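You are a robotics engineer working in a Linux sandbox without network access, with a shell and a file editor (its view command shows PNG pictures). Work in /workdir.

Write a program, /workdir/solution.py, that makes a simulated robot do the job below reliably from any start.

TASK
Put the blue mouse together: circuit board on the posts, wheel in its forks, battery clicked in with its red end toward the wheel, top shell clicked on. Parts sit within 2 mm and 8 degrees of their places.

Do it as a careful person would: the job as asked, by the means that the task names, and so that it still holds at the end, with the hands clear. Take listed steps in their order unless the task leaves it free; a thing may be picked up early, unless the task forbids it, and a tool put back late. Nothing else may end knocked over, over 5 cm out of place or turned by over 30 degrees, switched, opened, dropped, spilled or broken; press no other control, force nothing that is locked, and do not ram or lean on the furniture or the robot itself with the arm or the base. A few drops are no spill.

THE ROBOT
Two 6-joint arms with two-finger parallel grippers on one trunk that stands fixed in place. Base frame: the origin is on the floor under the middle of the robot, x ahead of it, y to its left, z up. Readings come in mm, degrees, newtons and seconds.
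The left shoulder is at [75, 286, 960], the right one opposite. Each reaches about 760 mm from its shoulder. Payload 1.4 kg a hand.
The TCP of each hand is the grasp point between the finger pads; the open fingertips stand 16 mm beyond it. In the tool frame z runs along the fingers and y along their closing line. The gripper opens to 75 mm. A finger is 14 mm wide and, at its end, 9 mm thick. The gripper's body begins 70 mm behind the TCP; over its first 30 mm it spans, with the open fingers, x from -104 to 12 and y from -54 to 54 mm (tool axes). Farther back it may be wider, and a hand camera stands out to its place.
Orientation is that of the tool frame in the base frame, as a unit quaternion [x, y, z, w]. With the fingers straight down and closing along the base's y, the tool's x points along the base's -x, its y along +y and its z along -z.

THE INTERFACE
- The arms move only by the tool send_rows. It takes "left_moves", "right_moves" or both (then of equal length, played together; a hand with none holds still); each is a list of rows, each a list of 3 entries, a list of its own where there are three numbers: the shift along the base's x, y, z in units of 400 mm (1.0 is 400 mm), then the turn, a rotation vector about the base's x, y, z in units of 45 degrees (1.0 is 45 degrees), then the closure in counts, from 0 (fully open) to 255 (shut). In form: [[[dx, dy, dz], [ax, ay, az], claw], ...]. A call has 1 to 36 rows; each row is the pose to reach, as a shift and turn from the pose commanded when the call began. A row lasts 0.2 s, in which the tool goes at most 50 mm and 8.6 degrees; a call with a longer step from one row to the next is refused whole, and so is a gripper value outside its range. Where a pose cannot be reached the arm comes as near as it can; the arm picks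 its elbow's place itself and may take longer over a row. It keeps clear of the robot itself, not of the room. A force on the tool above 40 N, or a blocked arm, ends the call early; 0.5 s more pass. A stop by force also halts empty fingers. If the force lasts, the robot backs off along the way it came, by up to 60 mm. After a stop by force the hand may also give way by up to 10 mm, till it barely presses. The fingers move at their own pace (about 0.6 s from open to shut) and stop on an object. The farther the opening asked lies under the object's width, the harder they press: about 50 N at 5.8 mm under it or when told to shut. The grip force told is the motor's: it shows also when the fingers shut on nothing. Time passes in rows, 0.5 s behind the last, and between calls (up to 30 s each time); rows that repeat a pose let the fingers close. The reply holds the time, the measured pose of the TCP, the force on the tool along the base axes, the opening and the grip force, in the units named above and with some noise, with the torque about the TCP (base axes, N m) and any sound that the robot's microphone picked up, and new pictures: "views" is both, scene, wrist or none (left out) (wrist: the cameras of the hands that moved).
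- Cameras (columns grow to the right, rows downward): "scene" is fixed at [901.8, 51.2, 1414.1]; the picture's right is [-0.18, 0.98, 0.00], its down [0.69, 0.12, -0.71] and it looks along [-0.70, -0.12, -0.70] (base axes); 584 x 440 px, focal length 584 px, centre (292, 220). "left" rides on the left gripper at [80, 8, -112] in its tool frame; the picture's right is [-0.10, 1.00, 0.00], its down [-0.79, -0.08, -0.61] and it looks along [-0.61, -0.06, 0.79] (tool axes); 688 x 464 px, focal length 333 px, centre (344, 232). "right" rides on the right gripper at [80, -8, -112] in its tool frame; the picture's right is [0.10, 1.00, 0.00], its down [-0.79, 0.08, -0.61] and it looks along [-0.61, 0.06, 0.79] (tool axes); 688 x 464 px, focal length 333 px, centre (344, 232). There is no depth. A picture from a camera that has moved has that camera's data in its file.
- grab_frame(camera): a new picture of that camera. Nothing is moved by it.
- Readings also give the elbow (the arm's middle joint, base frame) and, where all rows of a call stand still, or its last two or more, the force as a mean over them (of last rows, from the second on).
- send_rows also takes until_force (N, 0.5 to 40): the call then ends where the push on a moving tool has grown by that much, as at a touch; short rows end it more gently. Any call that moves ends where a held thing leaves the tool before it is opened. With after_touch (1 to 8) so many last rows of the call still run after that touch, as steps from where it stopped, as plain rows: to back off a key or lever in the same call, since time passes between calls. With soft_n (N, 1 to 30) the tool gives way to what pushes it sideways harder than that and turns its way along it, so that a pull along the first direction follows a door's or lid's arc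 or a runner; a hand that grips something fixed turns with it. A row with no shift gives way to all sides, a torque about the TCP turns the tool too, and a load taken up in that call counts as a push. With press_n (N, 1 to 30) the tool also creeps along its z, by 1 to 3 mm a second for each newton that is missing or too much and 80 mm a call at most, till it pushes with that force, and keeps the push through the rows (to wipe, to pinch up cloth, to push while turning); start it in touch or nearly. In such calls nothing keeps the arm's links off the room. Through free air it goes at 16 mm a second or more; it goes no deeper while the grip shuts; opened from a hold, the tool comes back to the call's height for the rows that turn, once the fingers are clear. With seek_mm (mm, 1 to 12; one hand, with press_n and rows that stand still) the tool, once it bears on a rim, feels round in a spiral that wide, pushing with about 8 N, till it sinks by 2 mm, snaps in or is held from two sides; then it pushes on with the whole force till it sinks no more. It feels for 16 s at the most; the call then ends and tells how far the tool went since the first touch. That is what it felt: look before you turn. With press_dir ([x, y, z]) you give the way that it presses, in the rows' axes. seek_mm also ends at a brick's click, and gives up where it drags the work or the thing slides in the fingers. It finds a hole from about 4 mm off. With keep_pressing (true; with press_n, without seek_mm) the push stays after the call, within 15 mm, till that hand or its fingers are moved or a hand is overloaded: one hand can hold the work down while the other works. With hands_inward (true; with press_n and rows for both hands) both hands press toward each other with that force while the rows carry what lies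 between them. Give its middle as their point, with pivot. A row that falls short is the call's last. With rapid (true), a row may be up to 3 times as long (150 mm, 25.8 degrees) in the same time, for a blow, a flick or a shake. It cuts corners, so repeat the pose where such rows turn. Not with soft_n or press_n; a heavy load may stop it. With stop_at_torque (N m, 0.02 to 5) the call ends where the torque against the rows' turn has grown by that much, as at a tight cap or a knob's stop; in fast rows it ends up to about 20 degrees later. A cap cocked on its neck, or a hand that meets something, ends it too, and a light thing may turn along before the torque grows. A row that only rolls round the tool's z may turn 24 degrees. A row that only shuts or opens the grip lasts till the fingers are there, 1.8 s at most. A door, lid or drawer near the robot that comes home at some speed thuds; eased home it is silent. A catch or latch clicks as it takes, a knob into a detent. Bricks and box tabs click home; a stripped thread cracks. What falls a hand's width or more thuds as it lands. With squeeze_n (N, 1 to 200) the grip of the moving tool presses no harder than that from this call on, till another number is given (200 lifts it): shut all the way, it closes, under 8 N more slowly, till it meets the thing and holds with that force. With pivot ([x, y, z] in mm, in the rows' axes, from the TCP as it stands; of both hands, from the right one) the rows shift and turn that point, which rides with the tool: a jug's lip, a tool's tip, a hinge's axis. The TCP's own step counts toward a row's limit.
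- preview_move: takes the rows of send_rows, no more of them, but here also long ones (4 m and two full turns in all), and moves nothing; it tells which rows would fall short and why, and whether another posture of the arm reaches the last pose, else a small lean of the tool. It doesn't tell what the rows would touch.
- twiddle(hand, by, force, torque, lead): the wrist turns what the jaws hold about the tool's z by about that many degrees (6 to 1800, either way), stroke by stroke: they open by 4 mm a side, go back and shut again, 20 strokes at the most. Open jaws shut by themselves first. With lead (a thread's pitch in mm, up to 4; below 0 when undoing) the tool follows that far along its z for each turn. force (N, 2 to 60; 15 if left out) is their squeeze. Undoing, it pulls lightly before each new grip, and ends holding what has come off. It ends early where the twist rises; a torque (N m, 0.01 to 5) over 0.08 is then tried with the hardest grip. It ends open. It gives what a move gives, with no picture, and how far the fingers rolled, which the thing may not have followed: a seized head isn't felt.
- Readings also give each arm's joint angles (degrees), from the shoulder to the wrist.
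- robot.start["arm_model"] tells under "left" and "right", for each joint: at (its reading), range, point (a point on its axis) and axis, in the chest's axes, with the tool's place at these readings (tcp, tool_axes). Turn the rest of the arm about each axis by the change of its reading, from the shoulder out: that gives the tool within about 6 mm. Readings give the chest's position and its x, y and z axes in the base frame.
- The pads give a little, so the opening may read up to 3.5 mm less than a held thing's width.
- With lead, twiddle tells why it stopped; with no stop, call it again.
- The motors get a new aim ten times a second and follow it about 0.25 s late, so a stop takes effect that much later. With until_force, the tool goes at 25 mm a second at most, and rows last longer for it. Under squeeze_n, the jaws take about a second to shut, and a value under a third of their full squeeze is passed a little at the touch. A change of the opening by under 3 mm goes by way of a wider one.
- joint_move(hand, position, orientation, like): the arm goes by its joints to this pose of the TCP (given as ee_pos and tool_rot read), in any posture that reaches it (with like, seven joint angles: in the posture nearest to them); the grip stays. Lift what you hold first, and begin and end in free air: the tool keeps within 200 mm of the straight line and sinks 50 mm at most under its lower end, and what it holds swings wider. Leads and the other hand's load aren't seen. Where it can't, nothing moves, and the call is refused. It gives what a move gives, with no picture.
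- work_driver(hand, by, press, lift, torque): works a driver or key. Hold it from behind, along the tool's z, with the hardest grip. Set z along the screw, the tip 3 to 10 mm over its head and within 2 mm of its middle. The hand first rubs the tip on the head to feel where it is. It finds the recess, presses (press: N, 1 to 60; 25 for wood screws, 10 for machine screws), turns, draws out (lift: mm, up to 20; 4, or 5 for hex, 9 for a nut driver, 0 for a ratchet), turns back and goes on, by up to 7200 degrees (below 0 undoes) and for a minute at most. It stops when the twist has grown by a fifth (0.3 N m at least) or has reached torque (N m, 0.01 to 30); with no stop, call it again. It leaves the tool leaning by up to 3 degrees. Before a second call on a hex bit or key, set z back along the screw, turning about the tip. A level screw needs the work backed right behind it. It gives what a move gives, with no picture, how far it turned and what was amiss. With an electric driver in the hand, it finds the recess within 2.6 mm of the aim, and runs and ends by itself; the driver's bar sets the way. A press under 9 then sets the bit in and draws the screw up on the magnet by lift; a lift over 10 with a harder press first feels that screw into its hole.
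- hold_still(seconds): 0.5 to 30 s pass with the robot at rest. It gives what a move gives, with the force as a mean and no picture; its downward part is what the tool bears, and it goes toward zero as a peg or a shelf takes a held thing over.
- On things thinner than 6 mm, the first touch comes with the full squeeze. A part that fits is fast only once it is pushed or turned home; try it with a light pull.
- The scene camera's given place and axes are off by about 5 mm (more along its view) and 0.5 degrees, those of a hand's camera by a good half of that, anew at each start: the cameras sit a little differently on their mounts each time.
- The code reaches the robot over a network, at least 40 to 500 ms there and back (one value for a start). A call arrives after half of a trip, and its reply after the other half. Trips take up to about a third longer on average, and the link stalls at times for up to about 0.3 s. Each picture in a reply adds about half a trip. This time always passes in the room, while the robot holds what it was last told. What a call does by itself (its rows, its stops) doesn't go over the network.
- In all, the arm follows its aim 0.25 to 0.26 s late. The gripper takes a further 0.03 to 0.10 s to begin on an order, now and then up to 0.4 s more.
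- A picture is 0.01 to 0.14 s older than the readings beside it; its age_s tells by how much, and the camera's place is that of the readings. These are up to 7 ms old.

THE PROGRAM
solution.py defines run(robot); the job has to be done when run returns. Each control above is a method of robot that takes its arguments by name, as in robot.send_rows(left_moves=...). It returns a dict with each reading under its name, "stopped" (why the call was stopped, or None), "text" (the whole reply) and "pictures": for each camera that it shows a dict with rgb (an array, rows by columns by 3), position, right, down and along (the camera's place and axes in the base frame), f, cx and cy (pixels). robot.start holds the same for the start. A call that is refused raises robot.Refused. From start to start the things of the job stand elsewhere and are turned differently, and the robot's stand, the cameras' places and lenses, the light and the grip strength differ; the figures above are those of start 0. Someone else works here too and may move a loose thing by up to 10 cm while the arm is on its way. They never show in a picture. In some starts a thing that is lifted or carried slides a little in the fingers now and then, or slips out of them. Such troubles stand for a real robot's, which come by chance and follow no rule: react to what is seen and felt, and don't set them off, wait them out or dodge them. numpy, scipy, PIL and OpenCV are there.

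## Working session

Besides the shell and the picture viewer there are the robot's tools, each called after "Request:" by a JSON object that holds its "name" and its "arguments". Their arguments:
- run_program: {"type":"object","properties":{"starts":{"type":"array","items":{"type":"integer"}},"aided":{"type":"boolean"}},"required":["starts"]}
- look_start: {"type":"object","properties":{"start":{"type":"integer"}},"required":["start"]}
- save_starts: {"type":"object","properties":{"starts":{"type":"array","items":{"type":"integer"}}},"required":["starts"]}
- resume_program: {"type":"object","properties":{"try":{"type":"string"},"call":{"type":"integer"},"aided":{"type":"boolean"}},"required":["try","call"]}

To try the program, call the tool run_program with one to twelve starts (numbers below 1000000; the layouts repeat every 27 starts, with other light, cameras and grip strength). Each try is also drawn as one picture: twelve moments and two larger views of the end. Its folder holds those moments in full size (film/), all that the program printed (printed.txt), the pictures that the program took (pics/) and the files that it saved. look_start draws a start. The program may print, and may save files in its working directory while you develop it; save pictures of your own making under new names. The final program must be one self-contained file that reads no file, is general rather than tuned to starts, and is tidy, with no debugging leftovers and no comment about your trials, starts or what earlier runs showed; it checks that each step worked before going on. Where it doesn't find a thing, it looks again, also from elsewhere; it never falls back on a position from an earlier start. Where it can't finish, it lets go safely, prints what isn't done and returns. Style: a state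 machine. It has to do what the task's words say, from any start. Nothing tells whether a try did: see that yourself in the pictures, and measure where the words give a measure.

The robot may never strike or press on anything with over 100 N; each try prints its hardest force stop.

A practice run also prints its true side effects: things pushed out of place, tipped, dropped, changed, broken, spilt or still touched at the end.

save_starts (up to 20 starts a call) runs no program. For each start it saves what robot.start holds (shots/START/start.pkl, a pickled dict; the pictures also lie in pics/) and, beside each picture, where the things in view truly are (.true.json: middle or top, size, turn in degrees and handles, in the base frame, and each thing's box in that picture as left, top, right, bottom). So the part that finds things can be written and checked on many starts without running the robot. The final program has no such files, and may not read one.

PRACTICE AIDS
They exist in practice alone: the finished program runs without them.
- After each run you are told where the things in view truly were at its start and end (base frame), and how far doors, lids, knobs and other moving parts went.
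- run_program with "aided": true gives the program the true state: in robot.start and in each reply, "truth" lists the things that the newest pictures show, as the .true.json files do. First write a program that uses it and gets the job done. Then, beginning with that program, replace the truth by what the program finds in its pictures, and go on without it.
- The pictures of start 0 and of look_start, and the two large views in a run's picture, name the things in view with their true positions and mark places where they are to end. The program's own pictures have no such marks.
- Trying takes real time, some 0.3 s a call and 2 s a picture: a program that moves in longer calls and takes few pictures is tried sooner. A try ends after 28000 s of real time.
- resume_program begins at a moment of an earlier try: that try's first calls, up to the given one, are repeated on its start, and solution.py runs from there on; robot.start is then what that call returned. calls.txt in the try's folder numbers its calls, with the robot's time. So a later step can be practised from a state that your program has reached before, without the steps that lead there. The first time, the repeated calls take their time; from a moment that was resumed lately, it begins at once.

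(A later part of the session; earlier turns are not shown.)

Request:
{"name": "run_program", "arguments": {"starts": [3]}}

```text
start 3: the program ran to its end; ended at 499 s after 234 calls; force stops 0; side effects: screw tub was pushed out of place; pink box was pushed out of place; picture: runs/019_start3/film.png
truly, at the start (base frame, mm): mouse circuit board middle [303.0, 67.0, 778.0], turned 133.0 degrees; orange scroll wheel middle [421.0, 124.0, 777.0], turned -45.0 degrees; mouse battery middle [496.0, -1.0, 771.0], turned -45.0 degrees; blue top shell middle [541.0, -46.0, 778.0], turned -45.0 degrees; mouse bottom shell middle [445.0, 49.0, 772.0], turned -45.0 degrees; shallow service tray middle [449.0, 46.0, 770.0], turned -45.0 degrees; yellow screwdriver middle [342.0, 340.0, 766.0], turned 129.0 degrees; screw tub middle [535.0, 226.0, 787.0], turned -45.0 degrees; 6 mm case screw middle [520.0, 239.0, 767.0], turned 91.0 degrees; 8 mm case screw middle [537.0, 221.0, 773.0], turned 155.0 degrees; smartphone middle [422.0, 360.0, 764.0], turned -55.0 degrees; bench drawer middle [428.0, 124.0, 661.0], slid to 0.0 (shut 0.0, open 300.0); 8 mm case screw middle [558.0, 238.0, 772.0], turned 159.0 degrees; 8 mm case screw middle [558.0, 251.0, 769.0], turned 107.0 degrees; green screwdriver middle [333.0, 492.0, 771.0], turned 43.0 degrees; memory stick middle [574.0, 380.0, 823.0], turned -130.0 degrees
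truly, at the end (base frame, mm): orange scroll wheel middle [466.0, 71.0, 785.0], turned -44.0 degrees; blue top shell middle [441.0, 47.0, 786.0], turned -45.0 degrees; yellow screwdriver middle [342.0, 340.0, 766.0], turned 129.0 degrees; green screwdriver middle [333.0, 492.0, 771.0], turned 43.0 degrees; smartphone middle [422.0, 360.0, 764.0], turned -55.0 degrees; 6 mm case screw middle [456.0, 229.0, 767.0], turned 98.0 degrees; 8 mm case screw middle [451.0, 210.0, 769.0], turned -151.0 degrees; 6 mm case screw middle [461.0, 217.0, 767.0], turned 148.0 degrees; eraser middle [424.0, 450.0, 764.0], turned -43.0 degrees; 6 mm case screw middle [468.0, 225.0, 767.0], turned 35.0 degrees; 6 mm case screw middle [464.0, 201.0, 767.0], turned -138.0 degrees; 6 mm case screw middle [467.0, 210.0, 768.0], turned 33.0 degrees; 6 mm case screw middle [456.0, 186.0, 767.0], turned -161.0 degrees; 6 mm case screw middle [473.0, 211.0, 767.0], turned -14.0 degrees; memory stick middle [536.0, 292.0, 823.0], turned -151.0 degrees; 6 mm case screw middle [465.0, 193.0, 767.0], turned 113.0 degrees
truly, parts that move: bench drawer slides from 0 (shut) to 300 (open) mm: 0 at the start, 0 to 0 on the way, 0 at the end
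Setback with the top shell: the bottom shell was not found.
The mouse is put together.
END calls 234 t=499 cpu=128
```

View /workdir/runs/019_start3/film.png

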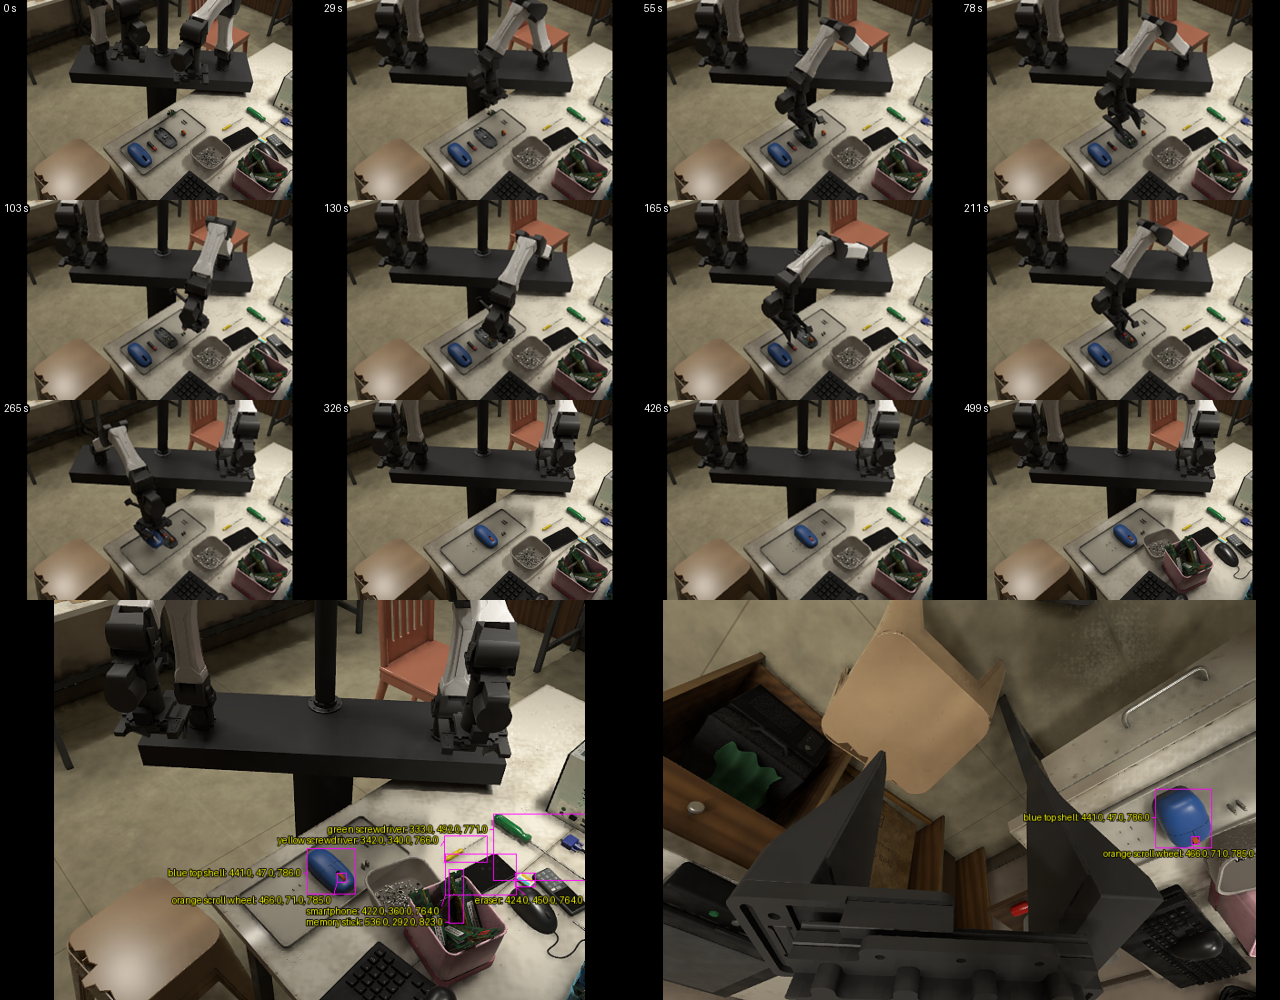

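```bash
cd /workdir && grep -v "^    shift" runs/019_start3/detail.txt | sed 's/  */ /g; s/\[ /[/g' | cut -c1-140 | sed -n '/== insert battery/,$p' | grep -v "^ look #[0-9]* [a-z]* camera$"
```

```text
== insert battery #111 t=202 cpu=43
 exert #120 5 went [-1.4 -0.4 -1.3] lead [-9.1 4.5 -14.5] F [-1.1 1.1 3.8] op 12.6 gap 3.2
 exert #121 7 went [-0.9 -0.9 -0.9] lead [-13.5 6.7 -20.9] F [0.1 0.1 5.9] op 12.6 gap 2.3
 #122 heard: snap
 exert #122 9 went [-1. -0.2 -3.7] lead [-17.8 7.9 -24. ] F [0.4 0.4 5.8] op 12.6 gap -1.4
 exert #123 0 went [1.5 0.8 1.5] lead [-1.4 -0.8 -1.5] F [-0.8 0.7 0. ] op 12.6 gap 0.1
 exert #124 0 went [0.4 0.2 0.2] lead [-0.4 -0.2 -0.2] F [1.3 -1.4 -0.2] op 12.6 gap 0.3
== release battery #124 t=222 cpu=43
 grip #125 24.9 -> 24.5 0.1 F [0.9 -1. 0.3]
== inspect battery #127 t=227 cpu=43
 look #128 left camera fingers *0.85 s0.3 d0.0 n263
 bottom shell ok *0.51 s1.4 d1.1 n1549 | 0.51 s0.7 d1.1 n1546 [436.1 52.3 770.4] 1.7s
 wheel ok *0.66 s1.7 d1.0 n167 [0.3 -0.2 -0.6 -0.1 -0.8 1.1] 0.1s
 circuit board ok *0.43 s0.7 d0.5 n482 | 0.42 s0.1 d0.5 n480 [0.4 0. -0.3 -0.1 -0.9 -0.2] 1.2s
== choose battery #128 t=227 cpu=46
== find top shell #128 t=227 cpu=46
 travel #129 left [250. 310. 980.] miss [-1.5 1.1 1.3] q [-2. -6. 111. 74. 88. -3.] F [0.8 -0.2 0.5]
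 travel #130 right [500.2 -60.5 877.6] miss [-2.2 0.1 -3.2] q [28. 46. 63. 51. 90. -0.] F [0.9 0.3 0.7]
 look #131 right camera fingers 0.39 s1.6 d4.4 n256
 recognise top shell [530.2 -48.8 778. ] 0.49 n253 [543.6 -37. 766.8] 0.5s
 recognise top shell [531.8 -43.3 783.2] 0.49 n253 [543.6 -37. 766.9] 0.5s
 top shell ok *0.49 s0.7 d3.7 n253 [139. 11.6 -7.7 1.6 0.3 1.5] 0.3s
== plan top shell #131 t=240 cpu=48
== reach top shell #131 t=240 cpu=49 ('right', (0, 0, 3), 0, -1, -20, 0, '')
 grip #132 65.0 -> 64.7 0.1 F [-2.6 -1.7 -0.5]
 travel #133 right [536. -44.9 838.5] miss [0. -0.8 -3.1] q [27. 58. 51. 50. 83. -17.] F [-3.1 -1.3 -0.2]
 look #134 right camera fingers *0.62 s1.8 d5.0 n255
 top shell ok *0.43 s0.9 d1.4 n289 | 0.43 s0.3 d1.4 n281 [139.8 13. -7.7 1.2 0.1 0.7] 0.4s
 look #138 right camera fingers *0.64 s0.7 d0.0 n255
 top shell ok *0.36 s1.5 d1.6 n363 | 0.36 s0.4 d1.8 n362 [140.5 9.8 -7.8 0.4 -0.2 0.9] 0.5s
 look #141 right camera fingers *0.60 s0.6 d0.2 n258
 top shell ok *0.33 s0.9 d0.7 n372 | 0.33 s0.2 d0.8 n369 [141.1 9.2 -7.7 0.1 -0.4 1. ] 0.5s
== pick top shell #141 t=257 cpu=51
 grip #142 0.0 -> 56.8 52.5 F [1.3 1. 1.1]
 top shell ok *0.39 s0.5 d0.4 n352 | 0.39 s0.1 d0.4 n353 [139.7 5.6 15.9 -0.6 -0.2 1.2] 0.7s
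== carry top shell #144 t=262 cpu=52
 travel #145 right [483. -7.2 849. ] miss [0.8 0.3 4. ] q [34. 51. 62. 46. 85. -10.] F [2.8 2.1 0.1]
 top shell ok *0.37 s0.8 d0.4 n353 | 0.37 s0.1 d0.5 n353 [75.5 -1.1 48.6 -0.8 0.3 0.4] 0.7s
 bottom shell ok *0.50 s1.6 d9.1 n1116 | 0.50 s1.2 d9.0 n1097 [438.2 54.6 769.4] 2.0s
 travel #147 right [433.1 48.9 840.2] miss [2.4 2.1 5.2] q [42. 51. 65. 43. 87. -2.] F [2. 1.6 -0.3]
== align top shell #147 t=270 cpu=55
 top shell NO 0.29 s1.0 d0.1 n354 | 0.28 s0.3 d0.8 n370 [0.7 0.3 42.1 -0.4 0.2 0.2] 0.6s
 bottom shell ok *0.40 s1.5 d1.8 n355 [437.7 54.2 769.4] 0.4s
 top shell NO 0.28 s0.9 d0.3 n355 | 0.28 s0.2 d0.7 n382 [0.1 -0.6 28.6 -0.1 0.1 0.1] 0.6s
 bottom shell ok *0.42 s2.1 d1.3 n369 [437.5 54.4 769.6] 0.4s
== insert top shell #158 t=286 cpu=57
 #172 heard: snap
 exert #174 0 went [-0. 0.2 0.8] lead [0. -0.2 -0.8] F [1.1 1.3 -0.3] op 56.5 gap 1.7
== release top shell #174 t=310 cpu=58
 grip #175 65.0 -> 64.4 0.1 F [1.2 0.9 0.3]
== inspect top shell #177 t=315 cpu=58
 look #178 right camera fingers *0.64 s1.1 d0.5 n257
 bottom shell NO 0.30 s2.0 d1.8 n462 | 0.30 s1.1 d1.8 n460 [437.5 54.4 769.6] 1.6s
 travel #179 right [411.2 29.7 871.3] miss [-0.7 1.6 -0.4] q [42. 42. 72. 44. 88. -1.] F [0.2 -0.2 -0.1]
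 look #180 right camera fingers *0.59 s0.8 d0.4 n257
 recognise bottom shell [437.5 54.4 777. ] 0.35 n408 [437.8 52.8 769.5] 1.5s
 travel #181 right [250. -310. 980.] miss [-2.1 0.1 -0.4] q [-3. -7. 110. 75. 88. -3.] F [1.6 0.1 1. ]
 travel #183 left [476.7 112.7 871.5] miss [0.8 0.5 -1.4] q [25. 46. 65. 57. 88. -0.] F [2. -0.4 0. ]
 look #184 left camera fingers 0.53 s0.4 d0.1 n264
 recognise bottom shell [494.2 104.9 772.3] 0.16 n554 [458.8 73.8 765.9] 1.7s
 travel #185 left [615.2 175.2 859. ] miss [-0.9 0.6 -2.2] q [13. 56. 53. 39. 89. -0.] F [-1.3 0.4 -0.1]
 look #186 left camera fingers 0.36 s0.4 d0.1 n263
 recognise bottom shell [665.8 163.8 772.3] 0.12 n415 [674.8 144.4 773.7] 1.8s
 travel #187 left [300.9 -16.8 873.3] miss [-1.9 -0.6 3.4] q [53. 43. 72. 64. 88. -0.] F [1.8 -2.3 -0.5]
 look #188 left camera fingers *0.84 s0.3 d0.0 n265
 recognise bottom shell [259.3 -14.1 772.3] 0.23 n398 [264.4 -4.8 770.4] 1.8s
 recognise bottom shell [301.9 -18.1 772.3] 0.18 n484 [286.9 -27.6 769.4] 1.7s
 travel #189 left [406.2 74.8 972.2] miss [0.7 -1.6 4.2] q [33. 34. 63. 71. 89. -0.] F [0.4 -0.1 -0.9]
 look #190 left camera fingers 0.45 s0.2 d0.0 n264
 travel #191 left [250. 310. 980.] miss [-1.6 0.9 0.1] q [-2. -7. 111. 74. 89. -2.] F [1. -0.2 0.7]
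 travel #192 right [453.8 -233.5 873.3] miss [0.9 1.1 -3.3] q [9. 42. 71. 65. 88. -1.] F [-2.6 -0.7 0.1]
 look #193 right camera fingers 0.41 s0.9 d0.4 n257
 recognise bottom shell [437.1 -232.9 772.3] 0.11 n458 [465.9 -247.3 780.6] 2.3s
 recognise bottom shell [455.4 -233.3 772.3] 0.15 n438 [460.5 -204.1 765.8] 2.2s
 travel #194 right [481.6 -138.9 871.5] miss [-0.4 2.2 -2. ] q [20. 45. 66. 57. 88. -1.] F [-2.9 -1. -0.1]
 look #195 right camera fingers 0.41 s0.6 d0.2 n258
 recognise bottom shell [459.7 -189.4 772.3] 0.15 n143 [442.9 -201.4 761.8] 2.3s
 recognise bottom shell [499.5 -132.1 772.3] 0.04 n481 [528.2 -150.9 778.4] 1.8s
 travel #196 right [250. -310. 980.] miss [0.3 -0.6 -0.4] q [-3. -7. 111. 75. 88. -3.] F [1.2 0.3 0.4]
 travel #197 left [360.6 250.5 972.2] miss [2.7 0.2 -0.1] q [10. 8. 97. 63. 88. -0.] F [-2. 0.5 -1. ]
 look #198 left camera fingers *0.62 s0.3 d0.0 n265
 travel #199 left [513.8 95.4 866.7] miss [-0.2 0.1 -5.6] q [25. 46. 66. 46. 88. -0.] F [-0.7 0.3 0.9]
 look #200 left camera fingers 0.36 s0.5 d0.1 n265
 recognise bottom shell [546.7 80.6 772.3] 0.05 n436 [536. 50.4 767.4] 2.2s
 travel #201 left [250. 310. 980.] miss [-0.2 0.7 -0.5] q [-2. -7. 111. 74. 89. -2.] F [1.4 -0.4 0.9]
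 travel #202 right [428.5 -154.7 873.3] miss [0.6 0.3 -4.1] q [21. 41. 72. 64. 88. -1.] F [0.7 0.2 0.6]
 look #203 right camera fingers 0.51 s0.7 d0.3 n257
 recognise bottom shell [424.3 -193.4 772.3] 0.09 n428 [447.4 -203.4 771.4] 2.1s
 recognise bottom shell [335. -87.1 772.3] 0.02 n154 [310.7 -105.8 759.6] 2.3s
 recognise bottom shell [430. -154.1 772.3] 0.05 n470 [431.3 -190.5 755.2] 2.0s
 travel #204 right [363.9 -151.9 972.2] miss [-0.3 0.2 0.3] q [25. 16. 87. 66. 88. -1.] F [3. 1. 1.3]
 look #205 right camera fingers 0.37 s0.5 d0.2 n258
 travel #206 right [289.8 -50.3 873.3] miss [0.9 -0.6 -1.6] q [47. 29. 93. 56. 88. -0.] F [0.1 0. 0.8]
 look #207 right camera fingers *0.74 s0.7 d0.3 n257
 recognise bottom shell [273.6 -29.9 772.3] 0.03 n509 [256.2 -34.1 759.8] 2.2s
 recognise bottom shell [213.9 -60.4 772.3] 0.06 n128 [218.8 -93. 759.3] 2.8s
 recognise bottom shell [290.9 -49.1 772.3] 0.04 n514 [257.4 -38.7 759.6] 2.2s
 travel #208 right [250. -310. 980.] miss [-1.6 -1.2 -0.6] q [-3. -7. 110. 75. 89. -3.] F [1.8 0.4 0.7]
 travel #209 left [483.2 86.8 962.6] miss [1.1 -0. -0.5] q [27. 39. 57. 62. 88. -0.] F [-4. 2. -1.5]
 look #210 left camera fingers 0.44 s0.5 d0.1 n264
 travel #211 left [250. 310. 980.] miss [-0.4 0.9 -0.1] q [-2. -7. 111. 74. 89. -3.] F [1.2 -0.1 0.9]
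 travel #212 right [484.3 -213.3 873.3] miss [0.5 1.4 -4.6] q [11. 51. 54. 72. 88. -1.] F [0.5 -0.3 0.5]
 look #213 right camera fingers 0.37 s0.9 d0.3 n258
 recognise bottom shell [459.6 -227.3 772.3] 0.11 n400 [466.2 -220.9 758.4] 1.5s
 recognise bottom shell [485.8 -212.9 772.3] 0.10 n480 [484.8 -236.1 769.4] 1.8s
 travel #214 right [250. -310. 980.] miss [1.5 -0. -1. ] q [-3. -7. 111. 75. 88. -3.] F [1.4 0.4 0.8]
 travel #215 left [606.2 293.7 859. ] miss [-6.5 -4.5 -16.8] q [1. 48. 64. 34. 89. -1.] F [1.9 -0.3 6.4]
 look #216 left camera fingers 0.45 s0.2 d0.0 n263
 recognise bottom shell [658.1 293.1 772.3] 0.06 n460 [656.1 260.6 763. ] 1.6s
 travel #217 left [281. 80.7 972.2] miss [5.4 5. 18.2] q [46. 12. 97. 61. 88. 1.] F [1.9 -1.6 0.6]
 look #218 left camera fingers *0.69 s0.3 d0.1 n264
 travel #219 left [264.6 8.1 873.3] miss [1.9 -0.6 -4. ] q [56. 31. 89. 57. 88. -0.] F [-0.4 0.6 0.8]
 look #220 left camera fingers *0.80 s0.3 d0.0 n265
 recognise bottom shell [253.9 7.5 772.3] 0.19 n382 [237.7 19.8 761.3] 2.2s
 recognise bottom shell [265.6 6.8 772.3] 0.11 n487 [270.3 -13.3 772.1] 1.4s
 travel #221 left [250. 310. 980.] miss [-0.1 -0.2 -0.8] q [-2. -8. 112. 74. 89. -3.] F [1.1 -0.2 0.7]
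 travel #222 right [560.4 -60.7 859. ] miss [0.1 2. -6.4] q [25. 51. 61. 36. 88. -1.] F [-0.3 -0.6 0.8]
 look #223 right camera fingers 0.31 s0.6 d0.3 n257
 recognise bottom shell [607.2 -38.3 772.3] 0.04 n462 [622.2 -48.3 771.2] 1.4s
Setback with the top shell: the bottom shell was not found.
== recover top shell #223 t=464 cpu=115
 exert #224 0 went [-0.4 -1.1 0.8] lead [0.4 1. -0.8] F [-0.7 -0.1 -0.2] op 74.5 
 grip #225 65.0 -> 64.5 0.1 F [-0.9 -0.3 -0.2]
== survey top shell #225 t=468 cpu=115
 recognise tub of screws [541.4 242. 766. ] 0.66 n251 [527.7 233.4 765.4] 0.3s
 tub of screws ok *0.66 s0.5 d0.6 n250 [527. 233. 764.6] 0.2s
 travel #226 right [411.1 29.6 871.4] miss [1.6 1. 3.7] q [42. 42. 73. 43. 88. -1.] F [1.6 1.6 -0.1]
 look #227 right camera fingers *0.58 s0.4 d0.1 n258
 recognise bottom shell [437.4 54.2 777.1] 0.35 n415 [434.1 50.1 770.6] 1.3s
 travel #228 right [250. -310. 980.] miss [-1.3 0.1 -0. ] q [-3. -7. 111. 74. 88. -3.] F [0.2 0.3 0.4]
 travel #230 left [470.5 118.9 871.5] miss [0.4 -1. -3. ] q [24. 43. 69. 55. 89. -1.] F [1.5 -0.3 0.6]
 look #231 left camera fingers 0.52 s0.4 d0.1 n263
 recognise bottom shell [496.9 183.5 772.3] 0.15 n391 [496.9 178.5 765.8] 1.8s
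 recognise bottom shell [488. 111.2 772.3] 0.12 n504 [477.7 101.9 763.9] 1.6s
 travel #232 left [465.5 212.8 873.3] miss [1.3 -0.6 -3.4] q [13. 45. 66. 66. 89. -0.] F [-1.9 0.7 -0.5]
 look #233 left camera fingers *0.68 s0.4 d0.1 n263
 recognise bottom shell [447.3 329. 772.3] 0.37 n171 [419.9 351. 766.9] 2.0s
 recognise bottom shell [419.9 118.3 772.3] 0.62 n541 [433.1 56.2 768.8] 1.7s
 bottom shell ok *0.63 s1.3 d1.3 n538 [433.5 54.7 769.5] 1.3s
 tub of screws NO 0.13 s1.3 d1.6 n649 [527. 232.8 764.7] 0.2s
 bottom shell ok *0.59 s1.3 d3.2 n175 [433.8 53. 769.4] 0.3s
== choose top shell #233 t=489 cpu=128
== finish top shell #233 t=489 cpu=128
 travel #234 left [250. 310. 980.] miss [-2.4 0.6 -1.5] q [-2. -7. 111. 74. 89. -3.] F [1.3 -0.1 0.6]
The mouse is put together.
END calls 234 t=499 cpu=128
```

```bash
cd /workdir && wc -l src/* dev/*.py && cat src/j_task.py
```

```text
    79 src/a_geom.py
   115 src/b_mesh.py
   178 src/c_parts.py
   222 src/d_vision.py
   121 src/e_arm.py
   132 src/f_belief.py
   133 src/g_sight.py
   135 src/h_plan.py
   301 src/i_work.py
   335 src/j_task.py
    28 dev/bench.py
    29 dev/bench2.py
    34 dev/calib.py
    24 dev/ex1.py
    33 dev/ex2.py
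    23 dev/ex3.py
    16 dev/ex4.py
    25 dev/ex5.py
    17 dev/ex6.py
    31 dev/ex7.py
    20 dev/ex8.py
    27 dev/ex9.py
    93 dev/explib.py
    28 dev/fit_all.py
    18 dev/fit_base.py
    58 dev/fit_finger.py
    20 dev/fric.py
   124 dev/hooks.py
    20 dev/kfit.py
    15 dev/kfit2.py
    42 dev/kin.py
    31 dev/lib.py
    25 dev/mkref.py
     6 dev/p_log.py
     4 dev/p_shade.py
    19 dev/plot.py
    13 dev/prof.py
    14 dev/replay.py
   119 dev/shapes.py
    15 dev/t1.py
    16 dev/t2.py
    11 dev/t3.py
    37 dev/t4.py
     9 dev/t5.py
     8 dev/t6.py
    17 dev/t7.py
     9 dev/t8.py
     8 dev/t9.py
    25 dev/tools.py
    31 dev/tubfit.py
  2893 total
# ---------------------------------------------------------------- the job

AHEAD = np.array([410, 50, BENCH_HEIGHT])
BASE_SLACK = BASE.spreads((4, 4, 0), (0, 0, 4))
PATIENCE = 12                                           # setbacks for each part
NUDGES = ((0, 0), (0, 0), (0, 1), (0, -1), (0, 0))      # from the seat, for each try with one grasp
PRESSING = (5, 7, 9, 12, 15, 19, 23, 28)                # N


class Assembly:
    """The state machine. Each state is a method that returns the next one."""

    def __init__(self, robot):
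        self.work = Workplace(robot)
        self.belief = self.work.belief
        self.part = BASE
        self.grasp = self.source = self.stopover = None
        self.failed, self.tries = [], 0
        self.setbacks = collections.Counter()

    def run(self):
        state = self.survey
        while state:
            try:
                state = self.step(state)
            except (Trouble, self.work.robot.Refused) as trouble:
                print(f"Setback with the {self.part.name}: {trouble}.")
                self.setbacks[self.part] += 1
                excess = self.setbacks[self.part] - PATIENCE
                state = self.recover if excess <= 0 else self.give_up if excess <= 3 else None
        missing = [part.name for part in ORDER if part not in self.work.seated]
        print("Not done: " + ", ".join(missing) + "." if missing else "The mouse is put together.")

    def step(self, state):
        return state()

    # ---- finding things

    def leads(self, part):
        """Places where the part may be: where it was, what the scene camera shows, then a sweep of the bench."""
        work = self.work
        home = work.place_of(BASE)[:3, 3] if BASE.name in self.belief.frames else AHEAD
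        if part.name in self.belief.frames:
            yield np.r_[apply(work.place_of(part), part.patch)[:2], work.level + part.rest + part.patch[2]]
        else:
            work.look_over()
            yield from work.patches(part, home, 150)[:2]
        work.look_over(afresh=True)
        yield from work.patches(part, home, 150)[:3]
        for offset in ((0, 0), (-40, 190), (-40, -190), (110, 0), (-130, 0)):
            if work.peer(home + (*offset, 0), 190):
                yield from work.patches(part, home, 150)[:2]

    def search(self, part):
        """Follows the leads with a hand's camera; after a setback it looks from another side."""
        work, tried = self.work, []
        work.known.discard(part)
        spin = (0, 0, 50, -50)[self.setbacks[self.part] % 4] * DEG
        for lead in self.leads(part):
            if all(np.linalg.norm(lead - place) > 30 for place in tried) and work.peer(lead, spin=spin):
                tried.append(lead)
                places = [place for place in work.patches(part, lead, 60) if np.linalg.norm(place - lead) < 130]
                if work.identify(part, [*places[:2], lead]):
                    work.notice([other for other in ORDER if other not in (part, work.held, *work.seated)])
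                    return
        raise Trouble(f"the {part.name} was not found")

    def offset(self, part):
        """How far the part is from its seat: across and above in mm, and turned in degrees."""
        frame = self.belief.between(BASE.name, part.name).frame
        step = difference(pose(part.seat), frame if part.axis is None else upright(frame, part.axis))
        return np.array([np.hypot(*step[:2]), step[2], np.linalg.norm(step[3:]) / DEG])

    def sits(self, part, allowance=1.0):
        """Whether the newest picture shows the part in its seat."""
        seen = self.work.spot(part, part.spreads(0.3, 0.5), part.spreads(4, 8))
        return seen and (self.offset(part) < allowance * np.array([2, 2, 7])).all()

    # ---- the held part

    def target(self, gap=0.0):
        """Where the part is to go, or so far above that."""
        if self.stopover is not None:
            return pose(gap * Z) @ self.stopover
        return self.work.place_of(BASE) @ pose(np.add(self.part.seat, (*NUDGES[self.tries], gap)))

    def tool_for(self, gap):
        return self.target(gap) @ inverse(self.belief.frames[self.part.name])

    def has_part(self):
        return -6 < self.work.arm.opening - self.grasp.hold.width < 2.5

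    def glance(self):
        """Takes a picture to follow the part in the fingers; tells whether it was seen there."""
        work, part = self.work, self.part
        if not self.has_part():
            raise Trouble("it has slipped out of the fingers")
        work.look()
        return work.spot(part, part.spreads((0.2, 0.2, 0.2), 0.3), part.spreads(4, (12, 12, 3)))

    def let_go(self, parent):
        work, part = self.work, self.part
        self.belief.attach(part.name, parent)
        self.belief.loosen(part.name, part.spreads(1.5, 3))
        work.held = None
        work.grip(self.grasp.opening)

    def find_stopover(self, firsts):
        """The easiest way to lay the part down with one of these grasps so that it can go on to its seat."""
        work, part = self.work, self.part
        planner = Planner(self.belief, part, self.failed)
        seconds = planner.shortlist(work.place_of(BASE) @ pose(part.seat), work.boxes(part, BASE, *work.seated), True)
        return planner.detour(firsts, seconds, work.free_spots(part), work.boxes(part))

    # ---- the states

    def survey(self):
        work = self.work
        work.look_over()
        work.identify(TUB, work.patches(TUB, AHEAD, 400)[:3], least=0.3)
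        self.search(BASE)
        work.look_over()
        work.spot(BASE, expected=False)
        return self.choose

    def choose(self):
        part = next((part for part in ORDER if part not in self.work.seated), None)
        if part is None:
            return self.finish
        if part is not self.part:
            self.part, self.failed = part, []
        return self.find

    def find(self):
        self.grasp = None
        self.search(self.part)
        return self.inspect if (self.offset(self.part) < (2, 2, 7)).all() and not self.part.clicks else self.plan

    def plan(self):
        work, part = self.work, self.part
        self.source, self.stopover, self.tries = work.place_of(part), None, 0
        planner = Planner(self.belief, part, self.failed)
        around_seat = work.boxes(part, BASE, *work.seated)
        for around in (work.boxes(part), around_seat, work.boxes(BASE, *ORDER)):
            cost, self.grasp = planner.direct(self.source, around, self.target(), around_seat)
            if cost > 7 + 2 * len(self.failed):
                longer, grasp, stopover = self.find_stopover(planner.shortlist(self.source, around, False))
                if longer + 5 < cost:
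                    self.grasp, self.stopover = grasp, stopover
            if self.grasp:
                return self.reach
        raise Trouble("there is no way to grasp it")

    def reach(self):
        work, part, grasp = self.work, self.part, self.grasp

        def over(gap):
            return pose(gap * Z) @ work.place_of(part) @ grasp.tool()

        work.use(grasp.side)
        work.grip(grasp.opening)
        doubt = self.belief.doubt(self.belief.between(work.side, part.name))
        high = HOVER + min(1.5 * np.sqrt(doubt[2, 2]), 25)
        work.travel(over(high))
        for gap, across, upright in ((high, 8, 10), (20, 1.5, 3), (0, 1, 1.5)):
            work.steer(over(gap), across, upright)
            work.look()
            if not work.spot(part, 0, part.spreads(5, 5)):
                raise Trouble("it is not seen where it lay")
        work.steer(over(0), 1.2, 1.5)
        if -work.miss(over(0))[2] > grasp.hold.give:
            self.failed.append(grasp.kind)
            raise Trouble("something is in the fingers' way")
        if work.touches():
            work.relax()
        return self.pick

    def pick(self):
        work, part = self.work, self.part
        work.grip(0)
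        if not self.has_part():
            self.failed.append(self.grasp.kind)
            work.fallen.add(part)
            raise Trouble("the fingers have not closed on it")
        work.held = part
        self.belief.attach(part.name, work.side)
        frame, across = self.belief.frames[part.name], self.grasp.hold.across
        normal = frame[:3, across] * np.sign(frame[1, across])
        frame = pose(FINGERTIP, turn(np.cross(normal, Y))) @ pose(-FINGERTIP) @ frame
        frame[1, 3] -= apply(frame, self.grasp.hold.point)[1]
        square = np.arange(3) == across
        self.belief.put(part.name, frame, part.spreads(np.where(square, 0.4, 1.5), np.where(square, 4, 1.5)), work.side)
        work.rise(35)
        if not self.glance():
            self.tries = len(NUDGES)
            raise Trouble("it is not seen in the fingers")
        return self.carry

    def carry(self):
        """Brings the part over its target. The top shell hides that, so the hand first stops beside it."""
        work, part = self.work, self.part
        if self.stopover is not None:
            work.travel(self.tool_for(HOVER))
            return self.set_down
        stop = self.tool_for(HOVER)
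        if part is TOP:
            beside = [pose(side * work.place_of(BASE)[:3, 0] + 8 * Z) @ stop for side in (-75, 75)]
            stop = min(beside, key=lambda goal: strain(work.arm, self.belief.joints_for(work.side, goal))
                       + np.linalg.norm(work.miss(goal)) / 50)
        work.travel(stop)
        self.glance()
        if not work.spot(BASE, 0, BASE_SLACK):
            self.search(BASE)
            raise Trouble("the bottom shell was not where it had been")
        if part is TOP:
            work.travel(self.tool_for(HOVER))
        return self.align

    def align(self):
        work, part = self.work, self.part
        if np.linalg.norm(difference(inverse(self.belief.frames[part.name]), self.grasp.tool(held=True))[3:]) > 22 * DEG:
            self.tries = len(NUDGES)
            raise Trouble("it has turned in the fingers")
        for gap, across in ((part.entry + 17, 1.5), (part.entry + 6, 0.7)):
            work.steer(self.tool_for(gap), across, 2.5, 4)
            self.glance()
            if part is TOP:
                work.spot(BASE)
            elif not work.spot(BASE, 0, BASE_SLACK):
                raise Trouble("the bottom shell is not seen")
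        work.steer(self.tool_for(gap), 0.5, 3, 4)
        return self.insert

    def insert(self):
        work, part = self.work, self.part
        work.arm.snapped = False
        if not work.descend(self.tool_for(0), 6):
            raise Trouble("it has not met its seat")
        for force in PRESSING:
            gap = -work.miss(self.tool_for(0))[2]
            if work.arm.snapped or not part.clicks and gap < 0.5 or force > 9 and (gap > 7 or not part.clicks):
                break
            work.push(force)
        work.relax()
        gap = -work.miss(self.tool_for(0))[2]
        if not self.has_part():
            raise Trouble("it has slipped out of the fingers")
        if not (work.arm.snapped if part.clicks else gap < 2.2):
            raise Trouble(f"it has stopped {gap:.0f} mm above its seat")
        return self.release

    def release(self):
        work, part = self.work, self.part
        self.let_go(BASE.name)
        if part.clicks:
            work.seated += (part,)
        work.rise(25)
        work.arm.claw = 0
        work.rise(20)
        return self.inspect

    def inspect(self):
        """Checks the part, and those put in before it, from where the hand is and if need be from elsewhere."""
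        work, part = self.work, self.part
        doubtful = [other for other in {part, *work.seated} if not other.clicks and part is not TOP]
        for spin in (None, 0, 60 * DEG):
            if spin is None:
                work.look()
            else:
                work.peer(work.place_of(BASE)[:3, 3], 70, spin)
            if not work.spot(BASE, BASE.spreads((0.7, 0.7, 0.3), (0, 0, 0.7)), BASE_SLACK):
                self.search(BASE)
            doubtful = [other for other in doubtful if not self.sits(other, 1 if other is part else 1.7)]
            if not doubtful:
                break
        work.seated = tuple(other for other in ORDER if other in {part, *work.seated} and other not in doubtful)
        work.fallen.update(doubtful)
        if doubtful:
            raise Trouble("not seated: " + ", ".join(other.name for other in doubtful))
        self.belief.attach(part.name, BASE.name)
        return self.choose

    def set_down(self):
        work = self.work
        self.glance()
        work.steer(self.tool_for(12), 2, 3)
        work.descend(self.tool_for(0), 15)
        work.relax()
        self.let_go("bench")
        work.rise(35)
        return self.choose

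    def recover(self):
        """Backs off. A part that is still held is tried again, or laid down to be grasped anew."""
        work, part = self.work, self.part
        work.relax()
        if work.held and not self.has_part():
            work.fallen.add(part)
            self.let_go("bench")
        elif self.grasp and not work.held:
            work.grip(self.grasp.opening)
        height = apply(work.tool, work.outline())[:, 2].min() - work.level
        if height < 35:
            work.rise(45 - height)
        if not work.held:
            return self.choose if BASE in work.known else self.survey
        self.tries += 1
        if self.tries >= len(NUDGES):
            self.tries = 0
            self.failed.append(self.grasp.kind)
            stopover = self.find_stopover([(0, self.grasp)])[2]
            self.stopover = self.source if stopover is None else stopover
        return self.carry

    def give_up(self):
        """Lays down what is held: where it came from or, failing that, right where the hand is."""
        work = self.work
        work.relax()
        if work.held:
            if self.setbacks[self.part] == PATIENCE + 1:
                self.stopover = self.source
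                work.travel(self.tool_for(HOVER))
            work.descend(work.tool, work.tool[2, 3] - work.level)
            work.relax()
            self.let_go("bench")
            work.rise(35)
        return self.finish

    def finish(self):
        self.work.use(self.work.side)
        self.work.park()


def run(robot):
    Assembly(robot).run()
```

```bash
cd /workdir && cat src/i_work.py
```

```text
# ---------------------------------------------------------------- looking and moving

SIDES = {"left": 1, "right": -1}


class Trouble(Exception):
    """A step has not worked."""


class Workplace:
    """The arms and cameras, used in terms of where things truly are."""

    def __init__(self, robot):
        self.robot = robot
        self.arms = {side: Arm(robot, side) for side in SIDES}
        self.overview = Picture(robot.start["pictures"]["scene"])
        names = [part.name for part in (TUB, BASE, *ORDER)] + [side + " fingers" for side in SIDES]
        self.belief = Belief(self.arms, self.overview.frame, names)
        for side in SIDES:
            self.belief.put(side + " fingers", np.eye(4), 0, side)
        self.known, self.fallen, self.parked = set(), set(), set()
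        self.seated, self.held = (), None
        self.side = "left"
        self.picture, self.camera = self.overview, "scene camera"

    @property
    def arm(self):
        return self.arms[self.side]

    @property
    def tool(self):
        return self.belief[self.side]

    @property
    def level(self):
        return self.belief["bench"][2, 3]

    def place_of(self, part):
        return self.belief[part.name]

    # ---- looking

    def look(self):
        """Takes a picture with the working hand's camera; empty fingers in it show how the camera sits."""
        self.picture = Picture(self.robot.grab_frame(camera=self.side)["pictures"][self.side])
        self.camera = self.side + " camera"
        self.arm.sharpen(self.picture.frame @ inverse(self.arm.mount))
        self.belief.advance(self.side)
        if not self.held:
            fingers = Sighting(self.belief, self.picture, self.camera, self.side + " fingers",
                               gripper(self.arm.opening)).seek()
            if fingers.score > CLEAR and fingers.surprise < 5:
                fingers.accept()

    def look_over(self, afresh=False):
        """Turns to the scene camera's picture: the last one, or a new one with the arms out of the way."""
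        if afresh:
            self.park()
            self.overview = Picture(self.robot.grab_frame(camera="scene")["pictures"]["scene"])
        self.picture, self.camera = self.overview, "scene camera"

    def model_of(self, part):
        return assembled(self.seated) if part is BASE else part.model

    def in_the_way(self, part):
        """The other models that may hide some of the part, in the camera's axes."""
        others = [(other.model, other.name) for other in self.known - {part, BASE, *self.seated}]
        if BASE in self.known - {part}:
            others.append((assembled(tuple(other for other in self.seated if other is not part)), BASE.name))
        if self.picture is not self.overview:
            others.append((gripper(self.arm.opening), self.side))
        return [(model, self.belief.between(self.camera, name).frame) for model, name in others]

    def spot(self, part, *slacks, expected=True):
        """Fits a known part in the newest picture, with ever more slack; tells whether it is there."""
        others, best = self.in_the_way(part), None
        for slack in slacks or (0,):
            sighting = Sighting(self.belief, self.picture, self.camera, part.name, self.model_of(part),
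                                others, slack).seek()
            least = PLAUSIBLE if expected and sighting.surprise < 3 else SURE
            if sighting.score > least and sighting.surprise < 6 and sighting.fit.count > 30:
                if best is None or sighting.merit > best.merit + 0.03:
                    best = sighting
            if best and best.score > CLEAR and best.surprise < 3:
                break
            expected = False
        if best:
            best.accept()
        return best is not None

    def patches(self, part, near, radius):
        """Where the newest picture shows something like the part, likeliest first."""
        found = blobs(self.picture, self.belief[self.camera], part)
        return [place for _, place in sorted(found, key=lambda blob: blob[0] + np.linalg.norm(blob[1] - near) / radius)]

    def identify(self, part, places, least=SURE - 0.05):
        """Tries to recognise the part at one of these places in the newest picture, and from then on knows it."""
        camera, others = self.belief[self.camera], self.in_the_way(part)
        lean = 20 if part in self.fallen else part.lean
        best = None
        for place in places:
            fit = recognise(self.picture, camera, part, self.model_of(part), place, lean, others)
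            if fit.count > 40 and fit.score > least:
                best, least = fit, fit.score
            if least > CLEAR:
                break
        if best is None:
            return False
        frame = camera @ best.frame
        if part is WHEEL and frame[:3, 0] @ self.place_of(BASE)[:3, 0] < 0:
            frame = frame @ pose(rot=turn(np.pi * Z))
        if lean < 10:
            frame = pose(frame[:3, 3], turn(heading(frame) * Z))
        elif part.axis is not None:
            frame = upright(frame, part.axis)
        height = self.level + part.rest + 0.15 * lean
        frame[:3, 3] += (frame[:3, 3] - camera[:3, 3]) * (height - frame[2, 3]) / (frame[2, 3] - camera[2, 3])
        rise = 0.3 if part is BASE else 8 if part in self.fallen else 4
        self.belief.put(part.name, inverse(self.belief["bench"]) @ frame,
                        part.spreads((15, 15, rise), (lean, lean, 6)), "bench")
        self.known.add(part)
        if not self.spot(part, expected=False) and part is not TUB:
            self.known.discard(part)
        return part in self.known

    def notice(self, parts):
        """Brings up to date which of these loose parts lie in the newest picture, and where."""
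        middle = self.tool[:3, 3]
        for part in parts:
            if part in self.known and self.in_view(part) and not self.spot(part, 0, part.spreads(5, 5)):
                self.known.discard(part)
            if part not in self.known:
                near = [place for place in self.patches(part, middle, 150)[:1] if np.linalg.norm(place - middle) < 190]
                self.identify(part, near)
        if TUB in self.known and self.in_view(TUB):
            self.spot(TUB, expected=False)

    def in_view(self, part):
        seen = apply(self.belief.between(self.camera, part.name).frame, part.centre)
        pixel = self.picture.project(seen)
        hand = Drawing(self.picture, [(gripper(self.arm.opening), self.belief.between(self.camera, self.side).frame)])
        return seen[2] < 320 and self.picture.contains(pixel, 20) and hand.cast(pixel[None])[0][0] < 0

    def free_spots(self, part):
        """Places near the bottom shell, on the plain surface that it lies on, that have room for the part."""
        offsets = np.stack(np.meshgrid(*[np.arange(-170.0, 171, 2)] * 2, [0.0]), -1)[:, :, 0]
        places = apply(self.place_of(BASE) @ pose(-BASE.rest * Z), offsets)
        pixels = self.overview.project(apply(inverse(self.belief["scene camera"]), places))
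        grey = cv2.GaussianBlur(self.overview.read(pixels).mean(2), (0, 0), 1)
        rough = cv2.morphologyEx(grey, cv2.MORPH_GRADIENT, np.ones((3, 3))) > 0.13 * grey
        plain = np.uint8(~rough & self.overview.contains(pixels))
        labels, distance = cv2.connectedComponents(plain)[1], np.linalg.norm(offsets, axis=2)
        surface = np.bincount(labels[(plain > 0) & (np.abs(distance - 50) < 10)], minlength=1).argmax()
        room = 2 * cv2.distanceTransform(np.uint8(labels == surface) * plain * (distance < 168), cv2.DIST_L2, 5)
        radius, spots = np.linalg.norm(part.corners[:, :2], axis=1).max(), []
        for _ in range(4):
            row, column = np.unravel_index(room.argmax(), room.shape)
            if room[row, column] > radius and clearance(places[row, column, None], self.boxes(part)) > radius:
                spots.append(places[row, column] + (part.rest - (part is WHEEL)) * Z)
            room[np.linalg.norm(offsets - offsets[row, column], axis=2) < 35] = 0
        return spots

    # ---- moving

    def boxes(self, *ignored):
        """What the hand must keep clear of."""
        return [BEAM] + [(self.place_of(part), part.low, part.high) for part in self.known - {self.held, *ignored}]

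    def outline(self):
        """Points on the underside of the hand and of what it holds, in the tool's axes."""
        points = hand_points(round(self.arm.opening))
        if self.held:
            points = np.vstack([points, apply(self.belief.frames[self.held.name], self.held.corners)])
        return points

    def use(self, side):
        """Makes this the working hand; the other one gets out of the way."""
        for self.side in SIDES.keys() - {side}:
            self.park()
        self.side = side

    def park(self):
        if self.side not in self.parked:
            self.travel(pose((250, 310 * SIDES[self.side], 980), DOWN))
            self.parked.add(self.side)

    def raised(self, frame, height, near):
        """Joint angles for a pose lifted to a height, with the fingers swung outward if need be."""
        place = frame[:3, 3] + max(height - frame[2, 3], 0) * Z
        sideways = unit(np.cross(place - self.arm.pivots[0], Z))
        for swing in np.arange(0, 31, 5) * DEG:
            joints = self.belief.joints_for(self.side, pose(place, turn(swing * sideways) @ frame[:3, :3]), near)
            if np.isfinite(strain(self.arm, joints)):
                return joints
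        return near

    def travel(self, goal):
        """Goes up, across and down to a pose, as low as is clear of everything known."""
        end = self.belief.joints_for(self.side, goal)
        if end is None:
            raise Trouble("a pose is out of reach")
        points, boxes, start, level = self.outline(), self.boxes(), self.tool, self.level
        lowest = level + 130 if max(start[2, 3], goal[2, 3]) > level + 180 else min(start[2, 3], goal[2, 3])
        for height in np.arange(lowest, max(lowest, level + 200) + 1, 15):
            route = [self.raised(start, height, self.arm.joints), self.raised(goal, height, end)]
            swept = np.vstack([apply(self.belief.tool_at(self.side, joints), points)
                               for joints in np.linspace(*route, 16)])
            if min(clearance(swept, boxes), swept[:, 2].min() - level - 18) > 22:
                break
        self.parked.discard(self.side)
        self.check(self.arm.follow([*route, end]))
        if np.linalg.norm(self.arm.lead()) > 14:
            self.arm.aim = self.arm.forward(self.arm.joints)[0]

    def check(self, reply):
        if reply["stopped"]:
            raise Trouble("the arm was stopped: " + str(reply["stopped"]))
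        if "out of reach" in reply["text"]:
            raise Trouble("the arm fell short of a pose")

    def miss(self, goal):
        """How far the fingertips are from where they would be at the goal."""
        return apply(goal, FINGERTIP) - apply(self.tool, FINGERTIP)

    def shift(self, goal):
        """Moves the command by as much as the tool is from the goal."""
        arm = self.arm
        joints = self.belief.joints_for(self.side, goal, arm.joints)
        if joints is not None:
            joints = arm.solve(arm.forward(joints)[0] @ inverse(arm.forward(arm.joints)[0]) @ arm.aim, joints)
        if joints is None:
            raise Trouble("a pose is out of reach")
        self.check(arm.follow([joints], 12))

    def touches(self):
        """Whether the tool bears on something below it."""
        lead = -self.arm.lead()[2]
        return lead > 10 or lead > 4.5 and self.arm.force[2] > 2.2

    def steer(self, goal, across, upright, tries=3):
        """Brings the tool to a pose nearby, to within so many mm across and in height."""
        for _ in range(tries):
            miss = self.miss(goal)
            if miss[2] < 0 and self.touches():
                break
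            if np.linalg.norm(difference(self.tool, goal)[3:]) > 1.5 * DEG:
                self.shift(goal)
            elif np.hypot(*miss[:2]) > across or abs(miss[2]) > upright:
                miss[2] *= abs(miss[2]) > upright
                self.shift(pose(0.9 * miss) @ self.tool)
            else:
                break

    def descend(self, goal, beyond):
        """Goes down the vertical through the goal until the tool touches; tells whether it has."""
        while not self.touches() and self.miss(goal)[2] < beyond:
            self.shift(pose(np.r_[0.6 * np.clip(self.miss(goal)[:2], -1.5, 1.5), -2.5]) @ self.tool)
        return self.touches()

    def push(self, force):
        """Bears straight down with this force."""
        self.check(self.arm.exert(-force * self.tool[2, :3], FINGERTIP))

    def relax(self):
        """Takes the load off the arm without moving it."""
        for _ in range(3):
            if np.linalg.norm(self.arm.lead()) > 2:
                self.arm.exert(np.zeros(3), FINGERTIP)

    def rise(self, height):
        self.shift(pose(height * Z) @ self.tool)

    def grip(self, opening):
        self.arm.claw = int(np.clip(round(255 * (1 - opening / 75)), 0, 255))
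        self.arm.send([self.arm.aim] * 4)

    def viewpoint(self, place, distance, spin):
        """The hand and the pose from which a place on the bench is most easily seen, past what is held."""
        choices = []
        asides = (-75, 75) if self.held is TOP else (0,)
        for side, pitch, aside, share in itertools.product([self.side] if self.held else SIDES, range(0, -50, -10),
                                                           asides, (1, 0)):
            toward = place - self.arms[side].pivots[0]
            rot = turn((np.arctan2(toward[1], toward[0]) + share * spin) * Z) @ DOWN @ turn(pitch * DEG * Y)
            goal = pose(place, rot) @ pose(aside * Y - FINGERTIP - distance * Z)
            cost = strain(self.arms[side], self.belief.joints_for(side, goal)) + (pitch / 20) ** 2
            cost += (max(25 - clearance(apply(goal, hand_points(75)), self.boxes()), 0) / 5) ** 2
            choices.append((cost + (side != self.side) + 5 * (1 - share), side, goal))
        return min(choices, key=lambda choice: choice[0])

    def peer(self, place, distance=85, spin=0.0):
        """Looks at a place with a hand's camera; tells whether that could be done."""
        cost, side, goal = self.viewpoint(place, distance, spin)
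        if np.isfinite(cost):
            self.use(side)
            self.arm.claw = 255 if self.held else 0
            self.travel(goal)
            self.look()
        return np.isfinite(cost)
```

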